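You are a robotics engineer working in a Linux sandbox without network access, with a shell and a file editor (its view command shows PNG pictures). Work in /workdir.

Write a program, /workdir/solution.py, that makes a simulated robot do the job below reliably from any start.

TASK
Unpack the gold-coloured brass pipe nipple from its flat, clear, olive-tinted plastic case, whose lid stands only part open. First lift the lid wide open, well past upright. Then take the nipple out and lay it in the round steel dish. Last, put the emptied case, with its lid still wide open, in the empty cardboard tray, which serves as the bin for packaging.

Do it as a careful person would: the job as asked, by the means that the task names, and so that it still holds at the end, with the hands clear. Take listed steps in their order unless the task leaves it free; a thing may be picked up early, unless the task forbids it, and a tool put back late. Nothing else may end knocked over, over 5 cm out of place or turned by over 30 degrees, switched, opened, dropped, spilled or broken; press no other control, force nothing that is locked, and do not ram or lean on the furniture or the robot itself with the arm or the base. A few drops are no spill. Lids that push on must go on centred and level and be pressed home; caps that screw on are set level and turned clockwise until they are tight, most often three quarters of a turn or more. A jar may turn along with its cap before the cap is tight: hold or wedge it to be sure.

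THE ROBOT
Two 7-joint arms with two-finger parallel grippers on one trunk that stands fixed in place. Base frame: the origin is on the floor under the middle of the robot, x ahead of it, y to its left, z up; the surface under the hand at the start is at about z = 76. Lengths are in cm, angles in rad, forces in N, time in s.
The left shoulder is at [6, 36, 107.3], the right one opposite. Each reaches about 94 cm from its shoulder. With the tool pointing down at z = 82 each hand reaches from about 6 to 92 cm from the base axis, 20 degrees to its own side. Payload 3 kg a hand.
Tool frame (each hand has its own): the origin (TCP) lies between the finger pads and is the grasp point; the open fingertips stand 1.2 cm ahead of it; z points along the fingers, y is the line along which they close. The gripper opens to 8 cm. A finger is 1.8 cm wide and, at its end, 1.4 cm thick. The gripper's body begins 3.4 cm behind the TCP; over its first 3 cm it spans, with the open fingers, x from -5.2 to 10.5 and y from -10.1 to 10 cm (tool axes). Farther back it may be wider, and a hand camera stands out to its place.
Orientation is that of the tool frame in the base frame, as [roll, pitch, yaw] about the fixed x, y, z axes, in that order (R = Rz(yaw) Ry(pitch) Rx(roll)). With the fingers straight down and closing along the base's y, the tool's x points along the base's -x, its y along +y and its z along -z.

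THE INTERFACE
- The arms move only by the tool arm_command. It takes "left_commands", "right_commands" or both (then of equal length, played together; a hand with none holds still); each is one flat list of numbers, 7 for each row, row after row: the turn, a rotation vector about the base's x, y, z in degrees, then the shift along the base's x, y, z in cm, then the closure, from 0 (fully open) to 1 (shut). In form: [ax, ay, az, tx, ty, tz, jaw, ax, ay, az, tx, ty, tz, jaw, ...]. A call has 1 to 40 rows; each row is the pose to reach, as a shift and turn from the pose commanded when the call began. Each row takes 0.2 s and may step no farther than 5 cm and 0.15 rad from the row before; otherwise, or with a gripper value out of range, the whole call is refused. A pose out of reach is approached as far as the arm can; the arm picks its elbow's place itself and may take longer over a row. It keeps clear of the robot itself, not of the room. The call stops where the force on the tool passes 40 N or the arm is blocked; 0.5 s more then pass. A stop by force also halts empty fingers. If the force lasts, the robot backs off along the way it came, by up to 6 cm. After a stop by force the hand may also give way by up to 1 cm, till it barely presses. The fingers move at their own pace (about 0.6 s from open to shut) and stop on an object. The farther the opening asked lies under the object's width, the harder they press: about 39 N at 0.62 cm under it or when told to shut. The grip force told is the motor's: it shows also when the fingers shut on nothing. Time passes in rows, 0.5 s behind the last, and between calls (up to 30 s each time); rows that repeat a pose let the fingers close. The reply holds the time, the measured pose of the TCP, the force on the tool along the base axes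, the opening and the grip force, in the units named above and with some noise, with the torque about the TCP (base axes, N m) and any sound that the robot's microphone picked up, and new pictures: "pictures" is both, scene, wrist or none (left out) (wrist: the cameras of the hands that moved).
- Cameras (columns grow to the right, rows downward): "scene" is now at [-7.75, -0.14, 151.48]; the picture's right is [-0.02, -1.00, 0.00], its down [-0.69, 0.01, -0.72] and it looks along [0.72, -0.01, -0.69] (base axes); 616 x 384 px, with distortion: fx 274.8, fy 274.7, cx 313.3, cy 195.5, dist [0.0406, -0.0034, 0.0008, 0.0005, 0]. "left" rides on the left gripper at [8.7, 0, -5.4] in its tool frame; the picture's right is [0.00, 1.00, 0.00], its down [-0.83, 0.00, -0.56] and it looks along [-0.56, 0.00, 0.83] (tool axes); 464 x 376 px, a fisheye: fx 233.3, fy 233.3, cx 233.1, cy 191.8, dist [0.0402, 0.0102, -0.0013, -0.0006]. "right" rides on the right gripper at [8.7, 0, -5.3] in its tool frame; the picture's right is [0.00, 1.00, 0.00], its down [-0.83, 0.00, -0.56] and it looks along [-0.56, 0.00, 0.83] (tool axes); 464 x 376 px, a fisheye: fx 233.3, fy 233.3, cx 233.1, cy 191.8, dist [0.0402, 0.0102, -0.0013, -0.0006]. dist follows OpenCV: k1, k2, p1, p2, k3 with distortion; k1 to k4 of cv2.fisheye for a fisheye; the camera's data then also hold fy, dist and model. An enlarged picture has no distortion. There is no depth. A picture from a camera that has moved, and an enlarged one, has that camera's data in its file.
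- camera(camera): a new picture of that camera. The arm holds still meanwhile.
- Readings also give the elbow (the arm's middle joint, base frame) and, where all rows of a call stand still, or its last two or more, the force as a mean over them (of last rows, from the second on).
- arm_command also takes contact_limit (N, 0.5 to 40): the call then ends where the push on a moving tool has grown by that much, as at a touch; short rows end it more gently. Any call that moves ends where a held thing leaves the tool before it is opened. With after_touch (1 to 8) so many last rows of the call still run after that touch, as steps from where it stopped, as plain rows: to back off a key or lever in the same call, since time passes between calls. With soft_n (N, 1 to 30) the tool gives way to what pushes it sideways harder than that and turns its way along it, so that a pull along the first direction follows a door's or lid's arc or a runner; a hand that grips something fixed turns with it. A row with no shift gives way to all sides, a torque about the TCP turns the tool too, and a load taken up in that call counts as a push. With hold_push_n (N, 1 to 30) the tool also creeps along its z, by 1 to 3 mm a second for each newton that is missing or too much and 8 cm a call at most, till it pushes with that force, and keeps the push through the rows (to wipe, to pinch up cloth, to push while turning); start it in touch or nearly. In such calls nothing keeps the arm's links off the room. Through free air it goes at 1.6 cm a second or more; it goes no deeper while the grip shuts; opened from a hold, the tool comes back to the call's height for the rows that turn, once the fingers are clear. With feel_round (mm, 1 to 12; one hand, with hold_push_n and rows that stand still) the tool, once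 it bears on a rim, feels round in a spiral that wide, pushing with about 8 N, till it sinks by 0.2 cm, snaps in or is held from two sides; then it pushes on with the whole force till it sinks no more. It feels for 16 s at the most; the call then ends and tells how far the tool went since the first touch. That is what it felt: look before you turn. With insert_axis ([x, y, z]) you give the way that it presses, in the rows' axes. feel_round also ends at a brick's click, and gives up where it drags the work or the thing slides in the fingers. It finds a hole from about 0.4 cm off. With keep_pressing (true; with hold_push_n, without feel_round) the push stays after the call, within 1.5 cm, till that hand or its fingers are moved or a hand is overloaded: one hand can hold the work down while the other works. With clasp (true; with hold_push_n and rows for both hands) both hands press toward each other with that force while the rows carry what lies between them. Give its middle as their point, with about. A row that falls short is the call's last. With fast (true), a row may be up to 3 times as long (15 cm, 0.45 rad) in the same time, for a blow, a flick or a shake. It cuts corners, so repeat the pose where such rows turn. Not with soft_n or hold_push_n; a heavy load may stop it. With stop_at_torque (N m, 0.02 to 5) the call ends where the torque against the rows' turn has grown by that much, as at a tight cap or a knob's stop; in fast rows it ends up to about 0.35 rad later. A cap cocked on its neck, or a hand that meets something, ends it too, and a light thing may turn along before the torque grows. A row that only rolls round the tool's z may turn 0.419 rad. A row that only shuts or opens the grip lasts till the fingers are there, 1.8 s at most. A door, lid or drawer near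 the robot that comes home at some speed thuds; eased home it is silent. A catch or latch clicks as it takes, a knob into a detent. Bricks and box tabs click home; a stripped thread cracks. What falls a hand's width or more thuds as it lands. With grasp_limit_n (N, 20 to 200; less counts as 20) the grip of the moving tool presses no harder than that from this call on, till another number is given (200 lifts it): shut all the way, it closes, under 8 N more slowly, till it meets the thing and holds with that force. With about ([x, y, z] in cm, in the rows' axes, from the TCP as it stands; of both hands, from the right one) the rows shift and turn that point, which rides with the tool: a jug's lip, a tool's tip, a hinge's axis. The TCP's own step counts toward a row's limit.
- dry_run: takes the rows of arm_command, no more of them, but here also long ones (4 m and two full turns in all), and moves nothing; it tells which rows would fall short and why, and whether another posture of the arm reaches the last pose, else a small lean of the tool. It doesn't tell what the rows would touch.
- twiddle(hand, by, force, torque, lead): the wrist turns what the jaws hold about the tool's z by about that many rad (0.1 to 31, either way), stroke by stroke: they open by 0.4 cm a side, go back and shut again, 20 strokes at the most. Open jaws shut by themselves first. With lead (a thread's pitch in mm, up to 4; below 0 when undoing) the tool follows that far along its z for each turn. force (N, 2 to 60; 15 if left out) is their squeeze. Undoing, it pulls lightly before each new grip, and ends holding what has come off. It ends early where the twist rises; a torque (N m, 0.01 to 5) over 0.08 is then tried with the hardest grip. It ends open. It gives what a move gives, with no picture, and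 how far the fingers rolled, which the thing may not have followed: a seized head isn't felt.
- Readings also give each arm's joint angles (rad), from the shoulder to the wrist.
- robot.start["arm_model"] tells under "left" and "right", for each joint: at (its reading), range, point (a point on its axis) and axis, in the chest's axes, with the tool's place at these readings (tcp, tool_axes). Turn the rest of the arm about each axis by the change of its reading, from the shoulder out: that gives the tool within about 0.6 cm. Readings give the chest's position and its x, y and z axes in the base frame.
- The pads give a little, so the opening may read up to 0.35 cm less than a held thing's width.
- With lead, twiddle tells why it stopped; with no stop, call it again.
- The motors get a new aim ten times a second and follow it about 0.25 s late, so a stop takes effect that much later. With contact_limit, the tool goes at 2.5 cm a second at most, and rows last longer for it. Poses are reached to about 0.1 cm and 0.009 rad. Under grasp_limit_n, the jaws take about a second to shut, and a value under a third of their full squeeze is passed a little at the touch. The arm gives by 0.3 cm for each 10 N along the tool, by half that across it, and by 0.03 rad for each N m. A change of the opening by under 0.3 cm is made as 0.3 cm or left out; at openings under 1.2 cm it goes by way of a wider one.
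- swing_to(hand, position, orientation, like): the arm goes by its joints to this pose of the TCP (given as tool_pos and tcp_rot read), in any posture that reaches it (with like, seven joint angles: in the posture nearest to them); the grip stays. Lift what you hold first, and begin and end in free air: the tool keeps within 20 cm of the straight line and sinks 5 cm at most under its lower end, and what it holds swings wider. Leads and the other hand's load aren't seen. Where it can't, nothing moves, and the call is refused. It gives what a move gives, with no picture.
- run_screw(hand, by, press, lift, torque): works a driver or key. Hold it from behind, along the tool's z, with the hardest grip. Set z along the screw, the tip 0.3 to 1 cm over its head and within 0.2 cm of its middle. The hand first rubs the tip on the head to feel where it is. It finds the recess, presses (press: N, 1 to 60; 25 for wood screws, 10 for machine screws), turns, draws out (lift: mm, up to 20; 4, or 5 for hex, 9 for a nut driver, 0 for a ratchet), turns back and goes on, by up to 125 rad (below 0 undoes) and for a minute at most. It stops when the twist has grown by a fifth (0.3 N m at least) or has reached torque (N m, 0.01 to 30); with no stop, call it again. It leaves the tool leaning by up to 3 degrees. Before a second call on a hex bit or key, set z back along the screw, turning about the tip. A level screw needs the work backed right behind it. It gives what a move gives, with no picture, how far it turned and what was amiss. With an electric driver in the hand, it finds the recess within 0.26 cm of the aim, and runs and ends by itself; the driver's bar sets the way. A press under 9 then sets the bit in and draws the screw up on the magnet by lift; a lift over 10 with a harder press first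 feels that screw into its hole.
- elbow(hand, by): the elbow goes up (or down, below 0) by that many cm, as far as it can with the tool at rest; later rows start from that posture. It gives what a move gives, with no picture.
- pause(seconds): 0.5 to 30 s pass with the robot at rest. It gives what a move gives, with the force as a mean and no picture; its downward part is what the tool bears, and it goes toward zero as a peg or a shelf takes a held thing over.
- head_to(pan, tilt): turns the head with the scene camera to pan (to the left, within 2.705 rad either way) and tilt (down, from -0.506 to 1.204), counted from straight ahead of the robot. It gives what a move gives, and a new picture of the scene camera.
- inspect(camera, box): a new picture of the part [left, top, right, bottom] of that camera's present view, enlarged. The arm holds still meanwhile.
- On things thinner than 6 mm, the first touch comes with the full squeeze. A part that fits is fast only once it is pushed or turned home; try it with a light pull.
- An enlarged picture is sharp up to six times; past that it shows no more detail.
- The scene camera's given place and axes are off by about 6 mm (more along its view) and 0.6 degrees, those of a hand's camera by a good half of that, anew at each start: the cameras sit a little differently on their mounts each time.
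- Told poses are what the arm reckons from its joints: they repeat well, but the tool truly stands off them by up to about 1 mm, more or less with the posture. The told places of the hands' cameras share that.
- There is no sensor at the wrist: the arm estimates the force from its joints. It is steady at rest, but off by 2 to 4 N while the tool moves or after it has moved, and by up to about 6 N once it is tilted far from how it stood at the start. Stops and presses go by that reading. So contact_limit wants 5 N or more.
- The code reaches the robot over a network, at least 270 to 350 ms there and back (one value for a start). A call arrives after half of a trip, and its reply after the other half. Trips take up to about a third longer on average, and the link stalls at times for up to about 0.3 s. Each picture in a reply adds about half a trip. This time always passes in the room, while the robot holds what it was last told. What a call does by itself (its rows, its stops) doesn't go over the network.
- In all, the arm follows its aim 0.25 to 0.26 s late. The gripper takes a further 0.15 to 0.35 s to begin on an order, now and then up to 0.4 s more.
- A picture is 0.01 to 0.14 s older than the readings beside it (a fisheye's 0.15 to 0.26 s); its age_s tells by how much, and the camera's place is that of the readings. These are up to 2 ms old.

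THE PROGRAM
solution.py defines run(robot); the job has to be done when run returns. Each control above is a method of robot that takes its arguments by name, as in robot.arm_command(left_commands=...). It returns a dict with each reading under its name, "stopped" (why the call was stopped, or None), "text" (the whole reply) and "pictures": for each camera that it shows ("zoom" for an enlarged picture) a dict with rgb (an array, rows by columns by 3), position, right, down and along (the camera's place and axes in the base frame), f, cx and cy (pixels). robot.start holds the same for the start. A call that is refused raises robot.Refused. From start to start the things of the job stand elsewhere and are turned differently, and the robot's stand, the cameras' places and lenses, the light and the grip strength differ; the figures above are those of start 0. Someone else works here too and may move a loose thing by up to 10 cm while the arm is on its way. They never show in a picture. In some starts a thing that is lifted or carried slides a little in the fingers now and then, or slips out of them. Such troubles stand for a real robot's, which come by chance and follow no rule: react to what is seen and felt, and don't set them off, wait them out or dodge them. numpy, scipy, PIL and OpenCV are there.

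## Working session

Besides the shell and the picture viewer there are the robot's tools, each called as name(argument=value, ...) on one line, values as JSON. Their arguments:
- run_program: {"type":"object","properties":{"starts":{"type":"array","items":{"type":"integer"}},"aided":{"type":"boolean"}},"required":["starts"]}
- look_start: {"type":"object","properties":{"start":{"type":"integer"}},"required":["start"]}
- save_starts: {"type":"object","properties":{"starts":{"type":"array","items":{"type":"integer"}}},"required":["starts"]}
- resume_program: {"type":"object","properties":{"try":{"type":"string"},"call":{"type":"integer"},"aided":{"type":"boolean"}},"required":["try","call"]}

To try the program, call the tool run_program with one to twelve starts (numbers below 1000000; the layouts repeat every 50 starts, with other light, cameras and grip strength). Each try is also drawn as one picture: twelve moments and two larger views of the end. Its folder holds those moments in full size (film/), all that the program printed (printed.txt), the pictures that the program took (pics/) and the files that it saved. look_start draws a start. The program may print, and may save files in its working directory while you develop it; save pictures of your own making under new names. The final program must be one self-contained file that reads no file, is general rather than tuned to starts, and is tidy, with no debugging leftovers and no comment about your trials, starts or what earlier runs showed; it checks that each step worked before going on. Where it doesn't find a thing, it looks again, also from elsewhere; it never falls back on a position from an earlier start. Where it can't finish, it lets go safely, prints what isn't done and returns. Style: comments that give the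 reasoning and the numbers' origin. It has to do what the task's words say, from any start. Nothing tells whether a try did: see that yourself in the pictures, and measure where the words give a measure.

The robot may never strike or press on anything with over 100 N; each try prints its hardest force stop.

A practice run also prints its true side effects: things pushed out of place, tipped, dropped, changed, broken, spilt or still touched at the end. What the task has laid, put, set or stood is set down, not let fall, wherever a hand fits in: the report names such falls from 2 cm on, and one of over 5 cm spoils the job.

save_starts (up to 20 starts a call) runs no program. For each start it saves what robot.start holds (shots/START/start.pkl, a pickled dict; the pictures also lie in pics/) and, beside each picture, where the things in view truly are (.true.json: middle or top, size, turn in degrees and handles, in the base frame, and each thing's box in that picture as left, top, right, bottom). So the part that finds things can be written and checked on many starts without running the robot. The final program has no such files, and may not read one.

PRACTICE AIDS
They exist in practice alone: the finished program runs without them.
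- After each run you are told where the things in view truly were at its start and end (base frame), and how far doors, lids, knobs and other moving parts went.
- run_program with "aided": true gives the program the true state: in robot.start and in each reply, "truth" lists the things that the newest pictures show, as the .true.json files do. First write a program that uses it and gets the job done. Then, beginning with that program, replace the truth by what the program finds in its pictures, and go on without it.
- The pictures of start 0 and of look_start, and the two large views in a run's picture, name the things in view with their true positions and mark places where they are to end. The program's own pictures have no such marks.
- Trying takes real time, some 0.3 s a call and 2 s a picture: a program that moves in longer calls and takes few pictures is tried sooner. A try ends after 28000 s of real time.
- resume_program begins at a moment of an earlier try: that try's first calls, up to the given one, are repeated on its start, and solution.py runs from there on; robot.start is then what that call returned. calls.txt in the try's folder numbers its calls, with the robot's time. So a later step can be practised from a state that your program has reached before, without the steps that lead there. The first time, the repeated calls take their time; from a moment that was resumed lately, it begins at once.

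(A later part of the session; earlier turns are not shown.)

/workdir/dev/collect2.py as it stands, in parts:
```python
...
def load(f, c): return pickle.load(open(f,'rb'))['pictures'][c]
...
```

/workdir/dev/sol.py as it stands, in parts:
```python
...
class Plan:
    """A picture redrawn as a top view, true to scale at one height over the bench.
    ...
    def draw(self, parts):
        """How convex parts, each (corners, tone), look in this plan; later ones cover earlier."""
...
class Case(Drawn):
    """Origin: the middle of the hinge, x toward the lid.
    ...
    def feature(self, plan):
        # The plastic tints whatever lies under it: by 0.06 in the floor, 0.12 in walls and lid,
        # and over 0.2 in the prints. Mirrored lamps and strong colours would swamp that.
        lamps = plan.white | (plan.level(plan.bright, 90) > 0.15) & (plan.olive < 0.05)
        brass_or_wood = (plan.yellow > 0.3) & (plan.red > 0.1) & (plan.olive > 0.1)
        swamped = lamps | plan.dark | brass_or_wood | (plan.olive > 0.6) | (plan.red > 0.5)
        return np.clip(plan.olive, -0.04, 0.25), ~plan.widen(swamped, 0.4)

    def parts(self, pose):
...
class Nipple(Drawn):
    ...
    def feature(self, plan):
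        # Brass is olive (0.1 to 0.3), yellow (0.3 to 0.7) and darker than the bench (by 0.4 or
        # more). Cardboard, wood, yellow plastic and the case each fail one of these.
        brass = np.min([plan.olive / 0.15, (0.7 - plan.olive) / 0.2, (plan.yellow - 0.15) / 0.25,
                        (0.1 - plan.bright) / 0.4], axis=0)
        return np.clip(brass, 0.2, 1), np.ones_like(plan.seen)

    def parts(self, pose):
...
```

```bash
cd /workdir; sed -n 330,960p dev/sol.py
```

```text
        """How far to go along a direction for the most room between the walls; 0 outside them."""
        offset = (self.own(point) + (self.DEPTH / 2, 0, 0))[:2]
        if (abs(offset) > (self.DEPTH / 2, self.LENGTH / 2)).any():
            return 0.0
        # Each axis counts by the play that fingers round the nipple have along it.
        play = np.array([0.75, 5.5])
        way = (direction @ turn_z(self.pose[2]))[:2] / play
        return -(offset / play) @ way / (way @ way)


class Nipple(Drawn):
    """Origin: its middle, x along it. Two tapered threads and a hexagon, 2.3 to 2.7 across."""
    name = 'nipple'
    LENGTH = 7.7
    faint, level, reach, margin = 0.12, 1.35, 10, 1.5
    guesses = [(yaw,) for yaw in range(0, 180, 15)]
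    likely, sure = 0.7, 0.78
    carry = 7.5    # it hangs 1.5 under the TCP, and clears the dish's rim

    def feature(self, plan):
        # Brass is olive (0.1 to 0.3), yellow (0.3 to 0.7) and darker than the bench (by 0.4 or
        # more). Cardboard, wood, yellow plastic and the case each fail one of these.
        brass = np.min([plan.olive / 0.15, (0.7 - plan.olive) / 0.2, (plan.yellow - 0.15) / 0.25,
                        (0.1 - plan.bright) / 0.4], axis=0)
        return np.clip(brass, 0.2, 1), np.ones_like(plan.seen)

    def parts(self, pose):
        def rod(radius, length):
            ends = np.vstack([ring(radius, -length / 2, 12), ring(radius, length / 2, 12)])
            return place(pose, ends[:, ::-1] + (0, 0, self.level))

        # The blank rod asks for bare room past both ends, which a wooden handle does not have.
        threads = np.vstack([rod(0.75, self.LENGTH - 0.3), rod(0.95, 2.3)])
        return [(rod(0.5, 15), 0), (threads, 1), (rod(1.15, 2.2), 1)]


class Tray(Drawn):
    """Origin: its middle, x across it. Only a tray of this size with a bare floor is sure."""
    name = 'tray'
    HALF, HEIGHT = np.array([12.5, 16.5]), 5.5    # at the rim; the floor is 0.5 less all round
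    faint, level, reach, margin = 0.2, 3.0, 27, 3.0
    guesses = [(yaw,) for yaw in range(0, 180, 15)]
    likely, sure = 0.65, 0.88

    def feature(self, plan):
        # Cardboard is 0.16 to 0.35 redder than the bench; red cloth is over 1.
        return np.clip((plan.red - 0.04) / 0.12, 0, 1), ~plan.widen(plan.dark | (plan.red > 0.7), 0.8)

    def parts(self, pose):
        x, y = self.HALF
        rim = box((-x, x), (-y, y), [self.HEIGHT])
        floor = box((0.5 - x, x - 0.5), (0.5 - y, y - 0.5), [0])
        return [(place(pose, np.vstack([rim, floor])), 1)]


class Dish(Thing):
    """Origin: its middle. Steel has no colour or shade of its own, so its outline is used."""
    name = 'dish'
    FLOOR, RIM = (6.5, 0.4), (7.3, 4.2)    # radius and height
    likely = sure = 0.34                   # a straight edge that touches a circle gives under 0.1

    def match(self, pic, middle, spread):
        """The score is the share of both circles along which an edge runs the right way."""
        cell, reach = 0.2, 8
        along = np.arange(-reach, reach + cell / 2, cell)
        spokes = along + 1j * along[:, None]
        votes = sight = 0
        for radius, height in (self.FLOOR, self.RIM):
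            plan = Plan(pic, middle, spread + reach, cell, height)
            down, right = np.gradient(cv2.GaussianBlur(plan.bright, (0, 0), 1), cell)
            slope = right + 1j * down
            edge = plan.seen * abs(slope) ** 2 / (abs(slope) ** 2 + 0.2 ** 2)    # grain is under 0.2
            circle = np.exp(-((abs(spokes) - radius) / cell) ** 2)
            circle /= 2 * circle.sum()
            # Together these multiples of the angle pass edges within 15 degrees, dark side in or out.
            for k in (2j, 4j, 6j):
                votes += signal.correlate(edge * np.exp(k * np.angle(slope)),
                                          circle * np.exp(k * np.angle(spokes)), 'valid').real / 3
            sight += signal.correlate(plan.seen.astype(float), circle, 'valid')
        score = votes / np.maximum(sight, 0.6)
        row, column = np.unravel_index(score.argmax(), score.shape)
        return score.max(), np.r_[plan.corner + reach + cell * np.array([column, row]), 0]

    def room(self, thing, way):
        """The gap between the wall and a line that runs this way and back from a thing's origin."""
        line = self.own(place(thing.pose, np.outer(np.linspace(-1, 1, 15), way)))
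        return abs(np.linalg.norm(line, axis=1) - self.RIM[0]).min()


# ---------------------------------------------------------------------------- the robot

class Hand:
    """One arm with its fingers pointing down, its camera and what it holds."""

    def __init__(self, robot, name):
        self.robot, self.name = robot, name
        self.side = 1 if name == 'left' else -1
        self.load = None         # the thing held
        self.held_at = None      # the opening while it is held
        self.taken_from = None   # (TCP, yaw) where it was picked up
        self.doubted_at = np.zeros(3)
        self.camera_errors = []
        self.read(robot.start)
        self.width, self.pitch = self.opening, 0    # as asked for; pitch is about the closing line
        self.calibrate(robot.start['pictures'][name])

    def read(self, reply):
        self.position = np.array(reply[self.name + '_tool_pos'], float)
        self.axes = Rotation.from_euler('xyz', reply[self.name + '_tcp_rot']).as_matrix()
        self.opening = reply[self.name + '_opening']
        self.yaw = self.easy_yaw(np.degrees(np.arctan2(-self.axes[1, 0], -self.axes[0, 0])), 360)

    def easy_yaw(self, yaw, period=180):
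        """The equivalent yaw nearest the middle of the wrist's range (left: -170 to 55)."""
        middle = -57 * self.side
        return middle + wrap(yaw - middle, period)

    def tool_points(self, points):
        return self.position + points @ self.axes.T

    def move(self, *stops, width=None, step=4.0, limit=None):
        """Go through the stops, each (point, yaw). True if a touch of limit N ended the move."""
        self.width = self.width if width is None else width
        poses, last = [], np.r_[self.position, self.yaw, np.degrees(np.arcsin(self.axes[2, 0]))]
        for point, yaw in stops:
            goal = np.r_[point, yaw, self.pitch]
            way = goal - last
            count = max(np.linalg.norm(way[:3]) / step, np.linalg.norm(way[3:]) / ROW_TURN)
            poses.extend(np.linspace(last, goal, int(count) + 2)[1:])
            last = goal
        guard = {'contact_limit': limit} if limit else {}
        for first in range(0, len(poses), MAX_ROWS):
            rows = []
            for pose in poses[first:first + MAX_ROWS]:
                axes = Rotation.from_euler('ZY', pose[3:], degrees=True).as_matrix() @ FINGERS_DOWN
                turn = Rotation.from_matrix(axes @ self.axes.T)
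                rows += [*turn.as_rotvec(degrees=True), *(pose[:3] - self.position),
                         self.closure()]
            stopped = self.command(rows, **guard)
            if stopped and limit:
                return True
            if stopped:
                raise Setback(f'the {self.name} hand was stopped: {stopped}')
        if np.linalg.norm(self.position - last[:3]) > 1.5:
            raise Setback(f'the {self.name} hand could not reach its goal')
        return False

    def closure(self):
        return np.clip(1 - self.width / FULL_OPENING, 0, 1)

    def command(self, rows, **options):
        options[self.name + '_commands'] = [float(number) for number in rows]
        reply = self.robot.arm_command(**options)
        self.read(reply)
        # Fingers that have lost their load run on to the opening asked, 1 cm or more away.
        if self.load and abs(self.opening - self.held_at) > 0.7:
            raise Setback(f'the {self.unload(slipped=True).name} slipped from the fingers')
        return reply['stopped']

    def travel(self, point, yaw, width=None, pitch=0):
        """Take up the pitch and go to a point, crossing the bench at the higher of both heights."""
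        self.pitch = pitch
        z = max(point[2], self.position[2])
        self.move((np.r_[self.position[:2], z], self.yaw), (np.r_[point[:2], z], yaw), (point, yaw),
                  width=width, step=3.0 if self.load else 4.0)

    def park(self):
        self.travel((50, 40 * self.side, BENCH + PARK), self.yaw if self.load else 0,
                    None if self.load else FULL_OPENING)

    def rise_to(self, height):
        self.move((np.r_[self.position[:2], max(BENCH + height, self.position[2])], self.yaw), step=2.0)

    def feel_down(self, height):
        """Sink slowly to a height, or till something is touched. Returns the height reached."""
        self.move((np.r_[self.position[:2], BENCH + height], self.yaw), step=0.25, limit=TOUCH)
        return self.position[2] - BENCH

    def grip(self, width):
        self.width = width
        self.command([0, 0, 0, 0, 0, 0, self.closure()])

    def lift(self, thing, width, narrowest, widest):
        """Drive the fingers toward a width and, if the thing stops them as expected, lift it."""
        width_before = self.width
        self.grip(width)
        if not narrowest < self.opening < widest:
            self.grip(width_before)    # let go of whatever else they caught
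            raise Setback(f'the fingers missed the {thing.name}')
        self.load, self.held_at, self.taken_from = thing, self.opening, (self.position, self.yaw)
        self.rise_to(thing.carry)

    def doubt(self, reason):
        """Break off, unless a fresh look has led back to the very place of the last doubt.

        Then nothing has been moved: a picture was poor, or the load has slid and hangs lower.
        """
        if np.linalg.norm(self.position - self.doubted_at) > 1.5:
            self.doubted_at = self.position
            raise Setback(reason)

    def let_go(self):
        self.unload(slipped=False)
        # The fingers draw back by 1 each, whether they pressed inward or outward.
        self.grip(self.opening + 2 * np.sign(self.opening - self.width))

    def unload(self, slipped):
        """Note that the load has left the hand: it is to be looked for under it."""
        thing, self.load = self.load, None
        thing.pose[:2] += (self.position - thing.above(0))[:2]
        thing.slipped = slipped
        return thing

    def look(self):
        """A picture from the hand at rest, with the camera's place corrected."""
        pic = dict(self.robot.camera(camera=self.name)['pictures'][self.name])
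        if not self.load:
            self.calibrate(pic)
        if self.camera_errors:
            pic['position'] = pic['position'] + self.axes @ np.median(self.camera_errors, axis=0)
        held = self.tool_points(box((-4.5, 4.5), (-1.6, 1.6), (-1.2, 1.8)))    # round a nipple
        pic['in_the_way'] = [held] if self.load else []
        return pic

    def calibrate(self, pic):
        """Measure how far the camera is off its told place, from where it sees the finger pads.

        That can be 1 cm, more than the fingers' play in the case. The black pads' distance
        apart gives the error along the view, so they have to be open.
        """
        if self.opening < 3:
            return
        darkness = -np.log(cv2.GaussianBlur(pic['rgb'].max(-1).astype(np.float32), (0, 0), 1) + 20)
        slack = 30    # pixels, 1.5 cm at the pads
        middles, spots = [], []
        for side in (-1, 1):
            across = side * (self.opening / 2 + np.array([0.05, 0.85]))
            pad = self.tool_points(box((-0.8, 0.8), across, (-0.2, 1.15)))    # its visible part
            outline = project(pic, pad)
            low, high = outline.min(0).astype(int) - 5, outline.max(0).astype(int) + 7
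            drawn = np.zeros((high - low)[::-1], np.uint8)
            fill_hull(drawn, outline - low, 1)
            region = darkness[low[1] - slack:high[1] + slack, low[0] - slack:high[0] + slack]
            scores = cv2.matchTemplate(region, drawn.astype(np.float32), cv2.TM_CCOEFF_NORMED)
            _, score, _, corner = cv2.minMaxLoc(scores)
            if score < 0.75:    # something dark lies behind the pad
                return
            middles.append(pad.mean(0))
            spots.append(project(pic, pad.mean(0)) + corner - slack)
        fit = optimize.least_squares(
            lambda error: (project(pic, middles - self.axes @ error) - spots).ravel(), np.zeros(3))
        if abs(fit.fun).max() < 1.5:
            self.camera_errors.append(fit.x)

    def bulk(self):
        """The fingers, and the gripper with the wrist, as they stand in the head's view."""
        return [self.tool_points(box((-1.5, 1.5), (-5.5, 5.5), (-3.4, TIP))),
                self.tool_points(box((-6, 11), (-10.5, 10.5), (-35, -3.4)))]


class Head:
    """The scene camera, tilted down at the bench."""

    def __init__(self, robot, hands):
        self.robot, self.hands = robot, hands
        self.whole = robot.head_to(pan=0.0, tilt=0.9)['pictures']['scene']
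        self.error = np.zeros(3)

    def look(self, middle):
        """An enlarged picture of the bench within 40 of a point: a tray fits in wherever it is."""
        corners = place((*middle[:2], 0), box((-28, 28), (-42, 42), (0, 9)))
        pixels = np.clip(project(self.whole, corners), 0, self.whole['rgb'].shape[1::-1])
        part = [int(edge) for edge in (*pixels.min(0), *pixels.max(0))]
        pic = dict(self.robot.inspect(camera='scene', box=part)['pictures']['zoom'])
        pic['position'] = pic['position'] + self.error
        pic['in_the_way'] = [points for hand in self.hands for points in hand.bulk()]
        return pic

    def survey(self):
        """Three overlapping looks that cover the bench within the arms' reach."""
        return [(self.look((54, y)), (54, y), 27) for y in (42, 0, -42)]

    def calibrate(self, thing):
        """Make the head agree with a hand camera's fresh measurement of a thing."""
        score, pose = thing.match(self.look(thing.pose), thing.pose[:2], 5)
        if score >= thing.likely:
            self.error[:2] += (thing.pose - pose)[:2]


# ---------------------------------------------------------------------------- the job

class Job:
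    def __init__(self, robot):
        self.left, self.right = self.hands = Hand(robot, 'left'), Hand(robot, 'right')
        self.head = Head(robot, self.hands)
        self.case, self.nipple, self.dish, self.tray = Case(), Nipple(), Dish(), Tray()
        self.hand = self.left    # the one at work; the other is parked
        self.to_do = [('open the lid', self.lid_is_open, self.open_lid),
                      ('lay the nipple in the dish', self.nipple_is_in_dish, self.move_nipple),
                      ('put the open case in the tray', self.case_is_in_tray, self.move_case)]

    def do(self):
        self.search(self.case, self.dish, self.tray)
        while self.to_do:
            self.achieve(*self.to_do[0])
            self.to_do.pop(0)

    def achieve(self, aim, is_done, attempt):
        for attempts_left in range(ATTEMPTS, -1, -1):
            try:
                self.hand.rise_to(CLEAR)    # before the fingers move, lest they drag something
                if not self.hand.load and is_done():
                    return
                if attempts_left:
                    attempt()
            except Setback as setback:
                print(f'While trying to {aim}: {setback}.')
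        raise Unfinished(f'{ATTEMPTS} attempts failed')

    def withdraw(self):
        """Put back whatever is still held, and take the hands away."""
        if self.hand.load:
            point, yaw = self.hand.taken_from
            self.hand.travel(np.r_[point[:2], BENCH + CLEAR], yaw)
            self.hand.feel_down(TIP)
            self.hand.let_go()
        self.hand.rise_to(CLEAR)
        self.hand.park()

    # Finding things.

    def use_hand_for(self, target):
        """Work with the hand on whose side the way from the case to the target mostly lies."""
        self.use(self.left if self.case.pose[1] + target.pose[1] > 0 else self.right)

    def use(self, hand):
        if hand is not self.hand:
            self.hand.park()
            self.hand = hand

    def search(self, *things):
        """Look all over the bench: with the head, then with each free hand from three places."""
        for hand in self.hands:
            hand.park()
        looks = self.head.survey()
        missing = [thing for thing in things if not thing.discover(looks)]
        for hand in self.hands:
            if missing and not hand.load:
                looks = []
                for x, y in ((40, 45), (55, 35), (45, 5)):
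                    hand.travel((x, y * hand.side, BENCH + PARK), 0)
                    looks.append((hand.look(), hand.position[:2], 27))
                hand.park()
                missing = [thing for thing in missing if not thing.discover(looks)]
        if missing:
            raise Unfinished('could not find the ' + ' or the '.join(t.name for t in missing))

    def look_at(self, thing):
        """With the case in the fingers, the head has to do the looking."""
        return self.head.look(thing.pose) if self.hand.load is self.case else self.hand.look()

    def line_up(self, thing, stand, width=None):
        """Go to stand(), a (point, yaw) by the thing, till a look from there confirms its place.

        Returns the picture.
        """
        hand = self.hand
        for _ in range(ATTEMPTS):
            point, yaw = stand()
            hand.travel(point, yaw, width)
            pic = self.look_at(thing)
            if not thing.track(pic):
                # Higher up more is in view, and from another side the lamps are mirrored elsewhere.
                hand.travel(thing.above(OVERVIEW), yaw if hand.load else hand.easy_yaw(yaw + 90))
                pic = self.look_at(thing)
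                if not thing.track(pic, spread=25):
                    self.search(thing)
                    continue
            new_point, new_yaw = stand()
            if np.linalg.norm(new_point - point) < 2.5 and abs(wrap(new_yaw - yaw, 90)) < 10:
                return pic
        raise Setback(f'the {thing.name} was not seen twice in the same place')

    def overview(self, thing):
        """Look at a thing from high above, with the fingers open."""
        def stand():    # the tray fits into the picture only lengthways
            yaw = self.hand.easy_yaw(thing.pose[2]) if thing is self.tray else self.hand.yaw
            return thing.above(OVERVIEW), yaw

        return self.line_up(thing, stand, FULL_OPENING)

    def set_down(self, target, stand, highest):
        """Lower the load into the target till it rests, and let go if it has gone right in."""
        hand = self.hand
        self.line_up(target, stand)
        hand.travel(*stand())
        if hand.feel_down(TIP) > highest or not target.stayed(self.look_at(target)):
            hand.doubt(f'the {hand.load.name} did not seem to rest in the {target.name}')
        hand.let_go()

    # The lid.

    def lid_is_open(self):
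        # The fingers push with the camera on their side of the lid: only one wrist may turn so.
        yaw = wrap(self.case.pose[2], 360)
        if abs(yaw) > 45:
            self.use(self.left if yaw < 0 else self.right)
        else:
            self.use_hand_for(self.dish if self.nipple.pose is None else self.tray)
        self.overview(self.case)
        return self.case.wide_open

    def open_lid(self):
        hand, case = self.hand, self.case

        def stand():    # high enough for the camera to see the whole of an upright lid
            return np.r_[case.lid_path()[0, :2], BENCH + 15], hand.easy_yaw(case.pose[2], 360)

        self.line_up(case, stand, width=0)
        point, yaw = stand()
        hand.travel(point, yaw)
        # The lid gives way to far less than this limit, so a touch means something else.
        if hand.move(*((point, yaw) for point in case.lid_path()), step=0.5, limit=1.5 * TOUCH):
            raise Setback('the fingers met something other than the lid')

    # The nipple.

    def nipple_is_in_dish(self):
        nipple, dish = self.nipple, self.dish
        self.use_hand_for(dish)
        if nipple.pose is None:
            nipple.pose = np.r_[self.case.above(0)[:2], 0]
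        pic = self.overview(nipple)
        if np.linalg.norm(dish.own(nipple.above(0))) > 20:
            return False
        if not dish.track(pic):
            self.overview(dish)
        # With an end beyond the floor's edge it would be propped on the rim.
        ends = place(nipple.pose, box((-nipple.LENGTH / 2, nipple.LENGTH / 2), [0], [0]))
        return (np.linalg.norm(dish.own(ends), axis=1) < dish.FLOOR[0]).all()

    def move_nipple(self):
        hand, dish = self.hand, self.dish
        if not hand.load:
            # If it has fallen beside the dish, a finger at its side would catch the dish's wall.
            # Open fingers reach 3.5 across it or 5.4 along it, and want 1.3 of room.
            at_sides, at_ends = (dish.room(self.nipple, way) for way in ((0, 3.5, 0), (5.4, 0, 0)))
            if at_sides < min(at_ends, 1.3):
                self.take_nipple_by_ends()
            else:
                self.take_nipple_by_sides()

        def stand():
            return dish.above(self.nipple.carry), hand.yaw

        self.set_down(dish, stand, highest=4.5)    # on its floor the TCP is at 2.9, on its rim 5.5

    def take_nipple_by_sides(self):
        hand, nipple, case = self.hand, self.nipple, self.case

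        def stand():
            return nipple.above(8), hand.easy_yaw(nipple.pose[2])

        case.track(self.line_up(nipple, stand, width=4.2))
        point, yaw = stand()
        hand.travel(point, yaw)

        # The nipple lies too near a wall for a finger to fit between, but it stands 1.1 taller
        # than the walls. So the tips come astride it just above them and edge it to the middle,
        # going 0.4 too far for their own play. There, open by 3.4, they have 0.75 to each wall.
        over_walls = case.HINGE + 0.25 + TIP
        across = turn_z(yaw)[:, 1]
        shift = case.room_shift(point, across)
        if hand.feel_down(over_walls) > over_walls + 1.2:
            raise Setback('the fingers did not get astride the nipple')
        middle = hand.position + shift * across
        hand.move((middle + 0.4 * np.sign(shift) * across, yaw), (middle, yaw), width=3.4, step=0.4)

        hand.rise_to(hand.feel_down(TIP - 0.3) + 0.25)    # the tips just clear what it lies on
        hand.lift(nipple, 0, 2.05, 3.0)    # by the hexagon in its middle; a thread reads 1.9

    def take_nipple_by_ends(self):
        """The fully open fingers have 0.15 to spare at each end, so this is the second choice."""
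        hand, nipple = self.hand, self.nipple

        def stand():
            return nipple.above(8), hand.easy_yaw(nipple.pose[2] + 90)

        self.line_up(nipple, stand, FULL_OPENING)
        hand.travel(*stand())
        floor = hand.feel_down(TIP - 0.3)
        if floor > TIP + 0.6:
            raise Setback('the fingers did not get past the ends of the nipple')
        hand.rise_to(floor + 0.25)
        hand.lift(nipple, 0, nipple.LENGTH - 0.6, FULL_OPENING)

    # The case.

    def case_is_in_tray(self):
        case, tray = self.case, self.tray
        self.use_hand_for(tray)
        self.overview(case)
        far = (abs(tray.own(case.above(0))[:2]) > tray.HALF + 10).any()
        # One that fell in may be caught on a wall, so it is taken up again and set down flat.
        if far or case.slipped or not case.wide_open:
            return False
        self.overview(tray)
        depth, half = case.DEPTH, case.LENGTH / 2
        corners = place(case.pose, box((-depth, depth), (-half, half), [0]))
        return (abs(tray.own(corners)[:, :2]) < tray.HALF).all()

    def move_case(self):
        case, tray = self.case, self.tray
        if not self.hand.load:
            if not case.wide_open:
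                self.achieve('open the lid again', self.lid_is_open, self.open_lid)
                return
            # The held case will fill the hand's picture, so the head takes over the tray now.
            self.overview(tray)
            self.head.calibrate(tray)
            self.take_case()
        hand = self.hand
        point, yaw = hand.taken_from
        hinge = (place(case.pose, (0, 0, 0)) - point) @ turn_z(yaw)

        def stand():    # the hinge along the middle of the tray
            yaw = hand.easy_yaw(tray.pose[2] + 90)
            return tray.above(case.carry) - turn_z(yaw) @ (*hinge[:2], 0), yaw

        self.set_down(tray, stand, highest=3.5)    # on its floor the TCP is at 2.3, on its rim 7

    def take_case(self):
        """Spread the fingers against the long walls from inside.

        The case is wider than the gripper opens, and a pinch on one thin wall lets it sag.
        """
        hand, case = self.hand, self.case

        def stand():
            return case.above(14 + case.lean(case.pose)[1]), hand.easy_yaw(case.pose[2] + 90)

        self.line_up(case, stand, width=1.5)
        yaw, (lean, rise) = stand()[1], case.lean(case.pose)
        pitch = lean * np.sin(np.radians(case.pose[2] - yaw))    # square to the case's floor
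        hand.travel(case.above(6 + 1.5 * rise), yaw, pitch=pitch)
        floor = hand.feel_down(TIP - 0.3)
        if floor > case.HINGE + TIP - 0.15 + 1.5 * rise:    # with room for an error in the lean
            raise Setback('the fingers did not get inside the case')
        hand.rise_to(floor + 0.35)    # so that the gripper's body will stay just over the tray's rim
        if not case.stayed(hand.look()):    # the lid's hollow would feel just the same
            hand.doubt('the case did not seem to lie round the fingers')
        hand.lift(case, 6.2, 4.4, 5.5)    # 7.7 between the walls, less two fingers of 1.4


def run(robot):
    job = Job(robot)
    for phase in (job.do, job.withdraw):
        try:
            phase()
        except (Setback, Unfinished, robot.Refused) as trouble:
            print(f'Stopped: {trouble}.')
    if job.to_do:
        print('Not done: ' + '; '.join(aim for aim, _, _ in job.to_do) + '.')
    else:
        print('Done: the nipple lies in the dish and the open case in the tray.')
```

```bash
cd /workdir; cat dev/debug_tail.py; cat dev/hook_move.py; cat dev/hook_drop.py; ls runs | tail -20; cat runs/021_start122/trace.txt | cut -c1-220 | head -150
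```

```text
# ======================= development wrapper (never part of the final file) =======================
import pickle, time
_run = run
_K = {}; _LOG = []; _TR = []; _CLK = [0]
def _truth(name):
    try:
        if name == 'case':
            l = _K['clear pliers case lid']; return np.r_[l['pivot'][:2], _K['clear pliers case']['yaw'] - 180, l['now'], np.degrees(np.arcsin(l['axis'][2]))]
        if name == 'nipple': t = _K['pipe nipple']; return np.r_[t['centre'][:2], t['yaw']]
        if name == 'dish': return np.r_[_K['dish_top']['top'][:2], 0]
        if name == 'tray': t = _K['sold tray_top']; return np.r_[t['top'][:2], t['yaw']]
    except KeyError: return None
_match = {Drawn: Drawn.match, Dish: Dish.match}
def _m(self, pic, middle, spread):
    t0 = time.time(); s, p = _match[Dish if self.name == 'dish' else Drawn](self, pic, middle, spread); t = _truth(self.name); d = None
    if t is not None:
        d = np.r_[p, 0, 0][:len(t)] - t; d[2] = wrap(d[2], {'case': 360, 'dish': 1e-9}.get(self.name, 180))
    _TR.append(f"{_CLK[0]:.1f} SEE {self.name} {pic.get('model', 'zoom')} eye {np.round(pic['position'], 0)} spread {spread} score {s:.2f} pose {np.round(p, 1)} err {None if d is None else np.round(d, 2)} {time.time() - t0:.1f}s")
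    _LOG.append(dict(name=self.name, pic=pic, middle=np.array(middle), spread=spread, score=s, pose=p.copy(), truth=t, clock=_CLK[0], all=dict(_K)))
    return s, p
Drawn.match = Dish.match = _m
class _Spy:
    def __init__(s, r): s.r = r; s.start = r.start; s.Refused = r.Refused; s.note(r.start)
    def note(s, rep):
        _CLK[0] = rep.get('clock', _CLK[0])
        for t in rep.get('truth', []): _K[t['name'] + ('_top' if 'top' in t else '')] = t
    def __getattr__(s, n):
        def call(**kw):
            if n == 'arm_command' and '_HOOK' in globals(): _HOOK(s, kw)
            rep = getattr(s.r, n)(**kw); s.note(rep)
            if n == 'arm_command':
                h = 'left' if 'left_commands' in kw else 'right'
                _TR.append(f"{_CLK[0]:.1f} {h} rows {len(kw[h + '_commands']) // 7} lim {kw.get('contact_limit')} -> {rep[h + '_tool_pos']} yaw {wrap(np.degrees(rep[h + '_tcp_rot'][2]) - 180, 360):.0f} op {rep[h + '_opening']} F {rep[h + '_wrist_force']} {(rep['stopped'] or '')[:90]} {rep.get('sound', '')}")
            return rep
        return call
def run(robot):
    np.set_printoptions(suppress=True)
    try: _run(_Spy(robot))
    finally:
        open('trace.txt', 'w').write('\n'.join(_TR) + '\n'); pickle.dump(_LOG, open('see.pkl', 'wb'))

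# test: the believed place is spoiled right after the last look, as if the thing had been moved then
_PLAN = PLAN_HERE
_DONE = set()
_line_up = Job.line_up
def _l(self, thing, stand, width=None):
    import os, re, inspect
    pic = _line_up(self, thing, stand, width)
    step = inspect.stack()[1].function
    step = {'open_lid': 'lid', 'take_nipple_by_sides': 'nipple', 'take_case': 'case', 'set_down': thing.name}.get(step)
    shift = _PLAN[int(re.findall(r'start(\d+)', os.getcwd())[-1]) % len(_PLAN)].get(step)
    if shift and step not in _DONE:
        _DONE.add(step); print('TEST moved', step, shift); _TR.append(f'TEST moved {step} {shift}')
        thing.pose[:2] -= shift
        if step == 'nipple':
            self.case.track(pic); self.case.pose[:2] -= shift
            pic = dict(pic); pic['position'] = pic['position'] - np.r_[shift, 0]
    return pic
Job.line_up = _l

# test: let go of the load part of the way
_PLAN = PLAN_HERE
_JOB = []; _DONE = set()
_init = Job.__init__
def _i(self, r): _JOB.append(self); _init(self, r)
Job.__init__ = _i
def _HOOK(spy, kw):
    if not _JOB or not hasattr(_JOB[0], 'hand'): return
    hand = _JOB[0].hand
    if not hand.load or hand.load.name in _DONE: return
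    key = hand.name + '_commands'; rows = np.array(kw[key]).reshape(-1, 7)
    if np.hypot(*rows[-1, 3:5]) < 10: return
    import os, re
    start = int(re.findall(r'start(\d+)', os.getcwd())[-1]) if 'start' in os.getcwd() else int(abs(spy.start['right_tool_pos'][0]) * 100)
    f = _PLAN[start % len(_PLAN)].get(hand.load.name)
    _DONE.add(hand.load.name)
    if f is None: return
    if f < 0: f = 1 + f / np.hypot(*rows[-1, 3:5])
    print('TEST drop', hand.load.name, f, os.getcwd()[-20:])
    end = rows[-1] * f; n = max(int(len(rows) * f), 1)
    part = np.array([np.r_[end[:6] * (i + 1) / n, rows[-1, 6]] for i in range(n)])
    spy.r.arm_command(**{key: part.ravel().tolist()})
    spy.r.arm_command(**{key: [0, 0, 0, 0, 0, 0, 0.55]})
    kw[key] = [0, 0, 0, 0, 0, 0, float(rows[-1, 6])]
017_start113
017_start114
018_start115
018_start116
018_start117
018_start118
018_start119
019_start117
019_start119
019_start120
019_start121
019_start123
020_start119
020_start121
020_start122
020_start123
020_start125
021_start122
021_start124
021_start126
4.3 left rows 9 lim None -> [50.02, 40.02, 104.98] yaw 0 op 8.01 F [-1.3, 1.8, 0.6]  
6.3 right rows 5 lim None -> [49.96, -39.97, 104.98] yaw 0 op 8.01 F [-0.2, -0.8, 3.0]  
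6.3 SEE case zoom eye [ -8.   0. 150.] spread 27 score 0.63 pose [60.8 58.5  8.4 66.4] err [ 6.88 63.51  8.4  -4.58  0.  ] 0.8s
6.3 SEE case zoom eye [ -8.   0. 150.] spread 27 score 0.89 pose [53.4 -4.8  0.6 69.1] err [-0.47  0.17  0.55 -1.85  0.  ] 0.8s
6.3 SEE case zoom eye [ -8.   0. 150.] spread 27 score 0.54 pose [ 68.  -62.3 237.5  53.7] err [  14.06  -57.25 -122.45  -17.29    0.  ] 0.8s
6.3 SEE dish zoom eye [ -8.   0. 150.] spread 27 score 0.45 pose [49.4 33.2  0. ] err [-1.1  0.2  0. ] 0.2s
6.3 SEE dish zoom eye [ -8.   0. 150.] spread 27 score 0.11 pose [ 55.  -26.8   0. ] err [  4.5 -59.8   0. ] 0.2s
6.3 SEE dish zoom eye [ -8.   0. 150.] spread 27 score 0.14 pose [ 80.8 -40.8   0. ] err [ 30.3 -73.8   0. ] 0.2s
6.3 SEE tray zoom eye [ -8.   0. 150.] spread 27 score 0.73 pose [77.6 59.5 90.6] err [ 27.58  97.55 -89.4 ] 0.1s
6.3 SEE tray zoom eye [ -8.   0. 150.] spread 27 score 0.98 pose [ 48.6 -37.6 179.6] err [-1.44  0.35 -0.38] 0.1s
6.3 SEE tray zoom eye [ -8.   0. 150.] spread 27 score 0.99 pose [ 48.6 -37.7 179.5] err [-1.39  0.33 -0.53] 0.1s
12.1 left rows 1 lim None -> [50.01, 39.98, 105.0] yaw 0 op 8.01 F [-3.3, 1.2, -0.1]  
15.9 left rows 15 lim None -> [49.29, -4.9, 98.01] yaw 0 op 8.01 F [-1.2, 0.9, 0.9]  
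15.9 SEE case fisheye eye [ 41.  -5. 104.] spread 15 score 0.83 pose [54.2 -5.2  0.  68.4] err [ 0.33 -0.23  0.05 -2.59  0.  ] 0.5s
19.4 left rows 4 lim None -> [47.82, -5.18, 90.93] yaw 0 op 0.0 F [-1.6, 0.5, -0.4]  
19.4 SEE case fisheye eye [39. -5. 97.] spread 15 score 0.90 pose [54.1 -5.2  0.7 72.6] err [ 0.21 -0.21  0.73  1.59  0.  ] 0.8s
22.1 left rows 3 lim None -> [48.27, -5.26, 91.06] yaw 0 op 0.0 F [-1.2, 0.0, -1.8]  
31.0 left rows 40 lim 10.5 -> [57.95, -5.15, 82.74] yaw 1 op 0.0 F [-2.9, 1.3, -1.2]  
33.9 left rows 10 lim 10.5 -> [59.51, -5.17, 79.14] yaw 0 op 0.0 F [-1.1, 0.8, 0.6]  
35.4 left rows 3 lim None -> [59.57, -5.16, 85.0] yaw 0 op 0.0 F [-2.1, -0.1, -1.5]  
37.8 left rows 8 lim None -> [49.97, -5.27, 98.07] yaw 1 op 7.96 F [-1.5, -0.3, -1.1]  
37.8 SEE case fisheye eye [ 41.  -5. 104.] spread 15 score 0.91 pose [ 53.9  -5.3   0.8 181.2] err [-0.03 -0.25  0.83 11.76  0.  ] 0.6s
39.9 left rows 1 lim None -> [50.01, -5.26, 98.06] yaw 1 op 7.96 F [-2.0, -0.5, -1.1]  
41.3 left rows 3 lim None -> [49.79, -5.34, 98.03] yaw 1 op 7.96 F [-0.8, 0.2, -1.0]  
41.3 SEE nipple fisheye eye [ 41.  -5. 104.] spread 15 score 0.98 pose [51.7 -5.2 88.7] err [-0.01 -0.06 -1.29] 0.2s
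46.7 left rows 19 lim None -> [51.61, -5.16, 84.06] yaw -91 op 4.16 F [-0.8, 0.8, 0.4]  
46.7 SEE nipple fisheye eye [52.  3. 90.] spread 15 score 0.95 pose [51.7 -4.9 89.6] err [-0.02  0.25 -0.4 ] 0.2s
46.7 SEE case fisheye eye [52.  3. 90.] spread 15 score 0.85 pose [ 54.   -4.9   1.2 178.2] err [0.14 0.09 1.18 8.78 0.  ] 0.6s
49.4 left rows 3 lim None -> [51.75, -4.86, 83.9] yaw -90 op 4.16 F [-1.2, 0.2, 1.1]  
54.5 left rows 21 lim 7.0 -> [51.75, -4.87, 78.9] yaw -90 op 4.16 F [0.2, 2.5, -1.2]  
56.8 left rows 7 lim None -> [49.95, -4.85, 78.84] yaw -90 op 3.35 F [-1.8, -0.3, -1.0]  
59.3 left rows 8 lim 7.0 -> [50.05, -4.85, 77.43] yaw -90 op 3.35 F [-1.1, 1.6, -0.8] stopped in row 8 (left hand): the force on the tool changed by as much as was asked; the c 
60.4 left rows 1 lim None -> [49.99, -4.84, 77.68] yaw -90 op 3.35 F [-1.4, 1.1, -2.4]  
61.9 left rows 1 lim None -> [49.99, -4.86, 77.7] yaw -90 op 2.57 F [-0.5, 1.2, -1.2]  
63.3 left rows 3 lim None -> [49.98, -4.81, 83.45] yaw -90 op 2.57 F [-0.3, 0.7, -2.4]  
69.1 left rows 1 lim None -> [49.54, 22.91, 83.55] yaw -90 op 0.0 F [-0.6, 0.7, -2.4]  
70.1 left rows 1 lim None -> [49.55, 22.89, 84.98] yaw -90 op 0.0 F [-1.2, -0.7, -2.0]  
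72.1 left rows 6 lim None -> [49.59, 22.9, 97.99] yaw -90 op 7.96 F [-1.5, 1.3, -0.5]  
72.1 SEE nipple fisheye eye [ 50.  31. 104.] spread 15 score 0.94 pose [42.9 24.2 47.9] err [-0.16 -0.02 -0.15] 0.2s
74.5 left rows 4 lim None -> [42.92, 24.18, 97.99] yaw -90 op 7.96 F [0.3, 0.5, -0.8]  
74.5 SEE nipple fisheye eye [ 43.  33. 104.] spread 15 score 0.96 pose [42.9 24.3 48.5] err [-0.16  0.06  0.55] 0.2s
74.5 SEE dish fisheye eye [ 43.  33. 104.] spread 15 score 0.62 pose [50.6 33.   0. ] err [0.1 0.  0. ] 0.1s
78.3 left rows 11 lim None -> [42.92, 24.21, 84.01] yaw -132 op 4.16 F [-1.4, 2.3, -1.2]  
78.3 SEE nipple fisheye eye [49. 31. 90.] spread 15 score 0.91 pose [42.3 23.4 47.6] err [-0.8  -0.77 -0.43] 0.2s
78.3 SEE case fisheye eye [49. 31. 90.] spread 15 score 0.39 pose [ 50.2  11.6 248.8 109.8] err [  -3.69   16.56 -111.19  -59.83    0.  ] 0.4s
80.8 left rows 3 lim None -> [42.26, 23.5, 84.02] yaw -132 op 4.16 F [0.2, 2.9, -1.3]  
85.9 left rows 21 lim 7.0 -> [42.33, 23.49, 78.81] yaw -132 op 4.16 F [-0.1, 0.0, 0.3]  
87.2 left rows 2 lim None -> [42.33, 23.48, 78.82] yaw -132 op 3.35 F [-0.1, 0.0, 0.2]  
89.8 left rows 8 lim 7.0 -> [42.34, 23.52, 77.24] yaw -132 op 3.35 F [-1.7, 2.0, 0.0] stopped in row 8 (left hand): the force on the tool changed by as much as was asked; the c 
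90.9 left rows 1 lim None -> [42.3, 23.49, 77.5] yaw -132 op 3.35 F [-1.3, 1.0, -0.7]  
92.3 left rows 1 lim None -> [42.31, 23.5, 77.47] yaw -132 op 2.55 F [-0.3, 0.6, -1.2]  
94.0 left rows 4 lim None -> [42.29, 23.5, 83.49] yaw -132 op 2.55 F [-1.5, 2.3, -4.4]  
96.3 left rows 7 lim None -> [50.63, 33.02, 83.52] yaw -132 op 2.55 F [-0.8, -0.6, -2.9]  
96.3 SEE dish fisheye eye [56. 39. 89.] spread 15 score 0.55 pose [50.4 33.2  0. ] err [-0.1  0.2  0. ] 0.1s
98.3 left rows 3 lim None -> [50.42, 33.11, 83.5] yaw -132 op 2.55 F [-0.1, -1.0, -2.3]  
103.4 left rows 26 lim 7.0 -> [50.42, 33.2, 78.87] yaw -132 op 2.55 F [-1.0, 1.4, -1.6] stopped in row 21 (left hand): the force on the tool changed by as much as was asked; the  
103.4 SEE dish fisheye eye [56. 40. 85.] spread 5 score 0.29 pose [52. 33.  0.] err [1.5 0.  0. ] 0.0s
105.5 left rows 4 lim None -> [50.35, 33.19, 84.97] yaw -132 op 2.55 F [-2.1, 0.5, -2.9]  
107.0 left rows 3 lim None -> [50.45, 33.18, 83.52] yaw -132 op 2.55 F [-2.8, 1.0, -3.5]  
107.0 SEE dish fisheye eye [56. 39. 89.] spread 15 score 0.55 pose [50.4 33.2  0. ] err [-0.1  0.2  0. ] 0.1s
109.1 left rows 3 lim None -> [50.42, 33.15, 83.49] yaw -132 op 2.55 F [-0.1, 0.2, -2.5]  
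114.2 left rows 26 lim 7.0 -> [50.43, 33.22, 78.89] yaw -132 op 2.55 F [-1.2, 0.4, -1.1] stopped in row 21 (left hand): the force on the tool changed by as much as was asked; the  
114.2 SEE dish fisheye eye [56. 40. 84.] spread 5 score 0.29 pose [51.8 33.2  0. ] err [1.3 0.2 0. ] 0.0s
116.1 left rows 1 lim None -> [50.38, 33.23, 78.89] yaw -132 op 4.55 F [-1.7, 1.9, -1.7]  
117.8 left rows 4 lim None -> [50.34, 33.21, 84.99] yaw -132 op 4.55 F [-1.4, 0.5, -1.0]  
119.8 left rows 6 lim None -> [50.49, 33.23, 97.99] yaw -132 op 7.96 F [0.0, -0.2, -3.1]  
119.8 SEE nipple fisheye eye [ 56.  40. 104.] spread 15 score 0.94 pose [50.7 33.9 47.9] err [-0.44 -0.12 -0.13] 0.2s
119.8 SEE dish fisheye eye [ 56.  40. 104.] spread 15 score 0.67 pose [50.2 33.   0. ] err [-0.3  0.   0. ] 0.1s
121.7 left rows 1 lim None -> [50.49, 33.22, 97.98] yaw -132 op 7.96 F [0.0, -0.2, -3.1]  
126.9 left rows 22 lim None -> [49.98, 40.0, 105.04] yaw 0 op 7.96 F [-0.7, 0.5, -1.1]  
130.3 right rows 12 lim None -> [50.0, -4.95, 98.01] yaw 0 op 8.01 F [0.2, -0.6, 0.1]  
130.3 SEE case fisheye eye [ 42.  -5. 103.] spread 15 score 0.90 pose [ 53.8  -5.3   1.  178.7] err [-0.11 -0.32  1.03  9.1   0.  ] 0.7s
134.5 right rows 11 lim None -> [48.6, -37.72, 98.03] yaw -0 op 8.01 F [0.2, -0.6, -1.0]  
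134.5 SEE tray fisheye eye [ 40. -38. 103.] spread 15 score 0.90 pose [ 50.1 -38.6 180.6] err [ 0.08 -0.64  0.58] 0.1s
134.5 SEE tray zoom eye [ -8.   0. 150.] spread 5 score 0.99 pose [ 48.6 -37.7  -0.5] err [-1.38  0.34 -0.48] 0.1s
140.3 right rows 18 lim None -> [49.68, -5.39, 90.0] yaw 91 op 1.51 F [-0.2, -0.5, 0.3]  
140.3 SEE case fisheye eye [ 50. -14.  95.] spread 15 score 0.88 pose [ 54.2  -5.1   1.1 181.6] err [ 0.34 -0.12  1.15 12.03  0.  ] 0.5s
143.2 right rows 5 lim None -> [50.16, -5.16, 82.0] yaw 91 op 1.51 F [0.8, -2.5, 0.4]  
148.2 right rows 21 lim 7.0 -> [50.17, -5.25, 77.46] yaw 91 op 1.51 F [-0.2, -2.9, -0.8] stopped in row 20 (right hand): the force on the tool changed by as much as was asked; the 
149.2 right rows 1 lim None -> [50.16, -5.23, 77.79] yaw 91 op 1.51 F [0.5, -2.5, 0.6]  
149.2 SEE case fisheye eye [ 50. -14.  83.] spread 5 score 0.37 pose [ 54.3  -5.   -1.  189.1] err [ 0.25 -0.01 -0.96 19.15  0.  ] 0.6s
151.9 right rows 4 lim None -> [50.1, -5.19, 85.03] yaw 91 op 1.51 F [1.1, 1.4, -0.5]  
154.1 right rows 6 lim None -> [50.15, -5.23, 97.99] yaw 91 op 8.01 F [-0.7, -0.1, -0.7]  
154.1 SEE case fisheye eye [ 51. -14. 103.] spread 15 score 0.87 pose [ 54.3  -5.1   1.3 173.2] err [ 0.3  -0.08  1.26  3.17  0.  ] 0.6s
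159.0 right rows 15 lim None -> [50.09, -38.63, 98.0] yaw 1 op 8.01 F [0.5, 0.4, -0.3]  
159.0 SEE tray fisheye eye [ 42. -39. 103.] spread 15 score 0.91 pose [ 49.6 -38.7   0.6] err [-0.45 -0.66  0.64] 0.1s
159.0 SEE tray zoom eye [ -7.  -1. 150.] spread 5 score 0.99 pose [ 50.  -38.6 179.4] err [ 0.05 -0.62 -0.55] 0.1s
164.5 right rows 17 lim None -> [50.23, -5.17, 90.02] yaw 91 op 1.48 F [0.3, 0.3, -0.4]  
164.5 SEE case fisheye eye [ 51. -14.  95.] spread 15 score 0.88 pose [ 54.3  -5.1   1.1 182.3] err [ 0.27 -0.08  1.08 12.32  0.  ] 0.7s
167.5 right rows 5 lim None -> [50.07, -5.08, 81.9] yaw 91 op 1.48 F [0.3, -0.3, 0.5]  
172.5 right rows 21 lim 7.0 -> [50.14, -5.12, 77.45] yaw 91 op 1.48 F [1.0, 0.1, 1.0] stopped in row 21 (right hand): the force on the tool changed by as much as was asked; the 
173.6 right rows 1 lim None -> [50.15, -5.14, 77.75] yaw 91 op 1.48 F [1.9, -1.0, -0.8]  
173.6 SEE case fisheye eye [ 51. -14.  83.] spread 5 score 0.37 pose [ 54.4  -5.   -1.4 181.2] err [ 0.36  0.02 -1.41 11.23  0.  ] 0.6s
180.6 right rows 1 lim None -> [50.16, -5.13, 77.76] yaw 91 op 5.02 F [2.0, -0.9, -0.6]  
182.3 right rows 4 lim None -> [50.16, -5.19, 85.0] yaw 91 op 5.02 F [-0.4, -0.1, -2.2]  
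185.9 right rows 14 lim None -> [45.41, -38.68, 84.95] yaw 91 op 5.02 F [1.5, -0.2, 1.0]  
185.9 SEE tray zoom eye [ -8.  -1. 150.] spread 15 score 0.96 pose [ 49.5 -38.6 179.5] err [-0.46 -0.64 -0.53] 0.1s
187.9 right rows 3 lim None -> [45.52, -38.54, 85.01] yaw 89 op 5.02 F [0.8, -0.3, -1.6]  
194.8 right rows 32 lim 7.0 -> [45.53, -38.57, 78.24] yaw 89 op 5.02 F [0.4, -1.2, 1.0] stopped in row 30 (right hand): the force on the tool changed by as much as was asked; the 
194.8 SEE tray zoom eye [ -8.  -1. 150.] spread 5 score 0.82 pose [ 49.5 -38.6  -0.6] err [-0.46 -0.61 -0.61] 0.1s
196.7 right rows 1 lim None -> [45.52, -38.57, 78.23] yaw 89 op 3.04 F [0.4, -1.0, 0.9]  
198.4 right rows 4 lim None -> [45.44, -38.58, 84.92] yaw 89 op 3.04 F [1.3, -2.3, -0.3]  
200.4 right rows 6 lim None -> [45.58, -38.49, 98.05] yaw 89 op 8.01 F [0.5, -1.2, -0.1]  
200.4 SEE case fisheye eye [ 46. -47. 103.] spread 15 score 0.89 pose [ 50.2 -38.4 359.6 176.1] err [0.58 0.11 0.56 6.13 0.  ] 0.6s
205.5 right rows 15 lim None -> [49.56, -38.67, 97.99] yaw -1 op 8.01 F [-0.8, -0.8, -0.5]  
205.5 SEE tray fisheye eye [ 41. -39. 103.] spread 15 score 0.80 pose [ 50.1 -38.7   0.5] err [ 0.09 -0.68  0.52] 0.1s
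207.1 right rows 1 lim None -> [49.54, -38.67, 97.98] yaw -0 op 8.01 F [-0.4, -0.5, -0.6]  
208.8 right rows 4 lim None -> [49.96, -39.99, 105.03] yaw 0 op 8.01 F [-0.7, -1.1, -0.7]  
```

```bash
cd /workdir; grep -h "spread 5 " runs/021_start12*/trace.txt | cut -c1-200; grep -n "40\|stopped" runs/021_start126/trace.txt | grep -v "as much as was asked" | grep stopped | cut -c1-260; cat runs/021_start126/printed.txt; cat > dev/v_close.py <<'E'
import sys, pickle, glob, numpy as np, cv2
sys.path.insert(0,'dev'); import sol
rows=[]
for f in sorted(glob.glob('runs/021_start*/see.pkl')):
    L=pickle.load(open(f,'rb')); done=set()
    for e in L:
        if e['spread']==5 and e['pic'].get('model')=='fisheye' and e['name'] not in done:
            done.add(e['name']); pic=e['pic']
            im=pic['rgb'].copy()
            if e['name']=='case':
                c=sol.Case(); plan=sol.Plan(pic,e['truth'],14,28/376,1.0); ft,tr=c.feature(plan)
                a=np.clip((ft+0.04)/0.29,0,1)*255; a=np.dstack([a,a,a]); a[~(tr&plan.seen)]=(80,0,0)
                d=plan.draw(c.parts(e['truth'][:4]))*255; d=np.dstack([d,d,d])
            else:
                plan=sol.Plan(pic,e['truth'],10,20/376,0.4); a=np.clip(plan.bright/2+0.5,0,1)*255; a=np.dstack([a,a,a]); a[~plan.seen]=(80,0,0)
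                plan=sol.Plan(pic,e['truth'],10,20/376,4.2); d=np.clip(plan.bright/2+0.5,0,1)*255; d=np.dstack([d,d,d]); d[~plan.seen]=(80,0,0)
            rows.append(np.hstack([im,cv2.resize(a.astype(np.uint8),(376,376)),cv2.resize(d.astype(np.uint8),(376,376))]))
cv2.imwrite('dev/close.png',cv2.resize(np.vstack(rows[:4]),None,fx=0.9,fy=0.9)[...,::-1])
E
python dev/v_close.py
```

```text
103.4 SEE dish fisheye eye [56. 40. 85.] spread 5 score 0.29 pose [52. 33.  0.] err [1.5 0.  0. ] 0.0s
114.2 SEE dish fisheye eye [56. 40. 84.] spread 5 score 0.29 pose [51.8 33.2  0. ] err [1.3 0.2 0. ] 0.0s
134.5 SEE tray zoom eye [ -8.   0. 150.] spread 5 score 0.99 pose [ 48.6 -37.7  -0.5] err [-1.38  0.34 -0.48] 0.1s
149.2 SEE case fisheye eye [ 50. -14.  83.] spread 5 score 0.37 pose [ 54.3  -5.   -1.  189.1] err [ 0.25 -0.01 -0.96 19.15  0.  ] 0.6s
159.0 SEE tray zoom eye [ -7.  -1. 150.] spread 5 score 0.99 pose [ 50.  -38.6 179.4] err [ 0.05 -0.62 -0.55] 0.1s
173.6 SEE case fisheye eye [ 51. -14.  83.] spread 5 score 0.37 pose [ 54.4  -5.   -1.4 181.2] err [ 0.36  0.02 -1.41 11.23  0.  ] 0.6s
194.8 SEE tray zoom eye [ -8.  -1. 150.] spread 5 score 0.82 pose [ 49.5 -38.6  -0.6] err [-0.46 -0.61 -0.61] 0.1s
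107.6 SEE dish fisheye eye [48. 58. 84.] spread 5 score 0.28 pose [42.8 51.4  0. ] err [-0.3 -0.3  0. ] 0.0s
118.7 SEE dish fisheye eye [48. 58. 84.] spread 5 score 0.28 pose [42.8 51.4  0. ] err [-0.3 -0.3  0. ] 0.0s
139.7 SEE tray zoom eye [ -8.   0. 150.] spread 5 score 0.96 pose [ 44.7 -26.7 180. ] err [-0.27  1.34 -0.04] 0.1s
155.1 SEE case fisheye eye [45. -4. 82.] spread 5 score 0.31 pose [48.7  5.3  3.5 68.3] err [  -0.16    0.33    3.55 -101.25    0.  ] 0.5s
165.1 SEE tray zoom eye [ -9.  -2. 150.] spread 5 score 0.96 pose [ 44.3 -28.3  -0. ] err [-0.7  -0.35 -0.03] 0.1s
180.0 SEE case fisheye eye [45. -3. 82.] spread 5 score 0.30 pose [49.   5.3  0.9 68.7] err [   0.08    0.31    0.91 -100.94    0.  ] 0.6s
201.5 SEE tray zoom eye [ -9.  -2. 150.] spread 5 score 0.82 pose [ 44.2 -28.4 179.6] err [-0.78 -0.43 -0.37] 0.1s
102.0 SEE dish fisheye eye [47. 37. 83.] spread 5 score 0.24 pose [51.2 30.4  0. ] err [ 0.2 -0.3  0. ] 0.0s
112.9 SEE dish fisheye eye [47. 37. 83.] spread 5 score 0.27 pose [51.2 30.4  0. ] err [ 0.2 -0.3  0. ] 0.0s
130.8 SEE tray zoom eye [ -8.   0. 150.] spread 5 score 0.98 pose [ 49.8 -37.3  -0.6] err [-0.21  0.74 -0.64] 0.1s
145.4 SEE case fisheye eye [ 50. -13.  83.] spread 5 score 0.29 pose [54.1 -4.6  0.2 67.7] err [   0.16    0.4     0.17 -101.9     0.  ] 0.5s
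155.0 SEE tray zoom eye [ -9.  -1. 150.] spread 5 score 0.98 pose [ 49.4 -38.4  -0.6] err [-0.56 -0.45 -0.61] 0.1s
169.3 SEE case fisheye eye [ 50. -13.  83.] spread 5 score 0.30 pose [54.1 -4.5 -0.2 67. ] err [   0.12    0.46   -0.18 -102.55    0.  ] 0.5s
190.6 SEE tray zoom eye [ -9.  -1. 150.] spread 5 score 0.67 pose [ 49.6 -38.3 179.1] err [-0.36 -0.3  -0.92] 0.1s
49:88.6 left rows 8 lim 7.0 -> [45.39, 19.04, 77.25] yaw -63 op 3.4 F [2.0, 0.9, 0.4] stopped in row 8 (left hand): the force on the tool passed its limit at 40 N (the readings 
TEST drop nipple 0.7156399582286364 ir/runs/021_start126
While trying to lay the nipple in the dish: the nipple slipped from the fingers.
While trying to lay the nipple in the dish: the nipple did not seem to rest in the dish.
While trying to put the open case in the tray: the case did not seem to lie round the fingers.
Done: the nipple lies in the dish and the open case in the tray.
```

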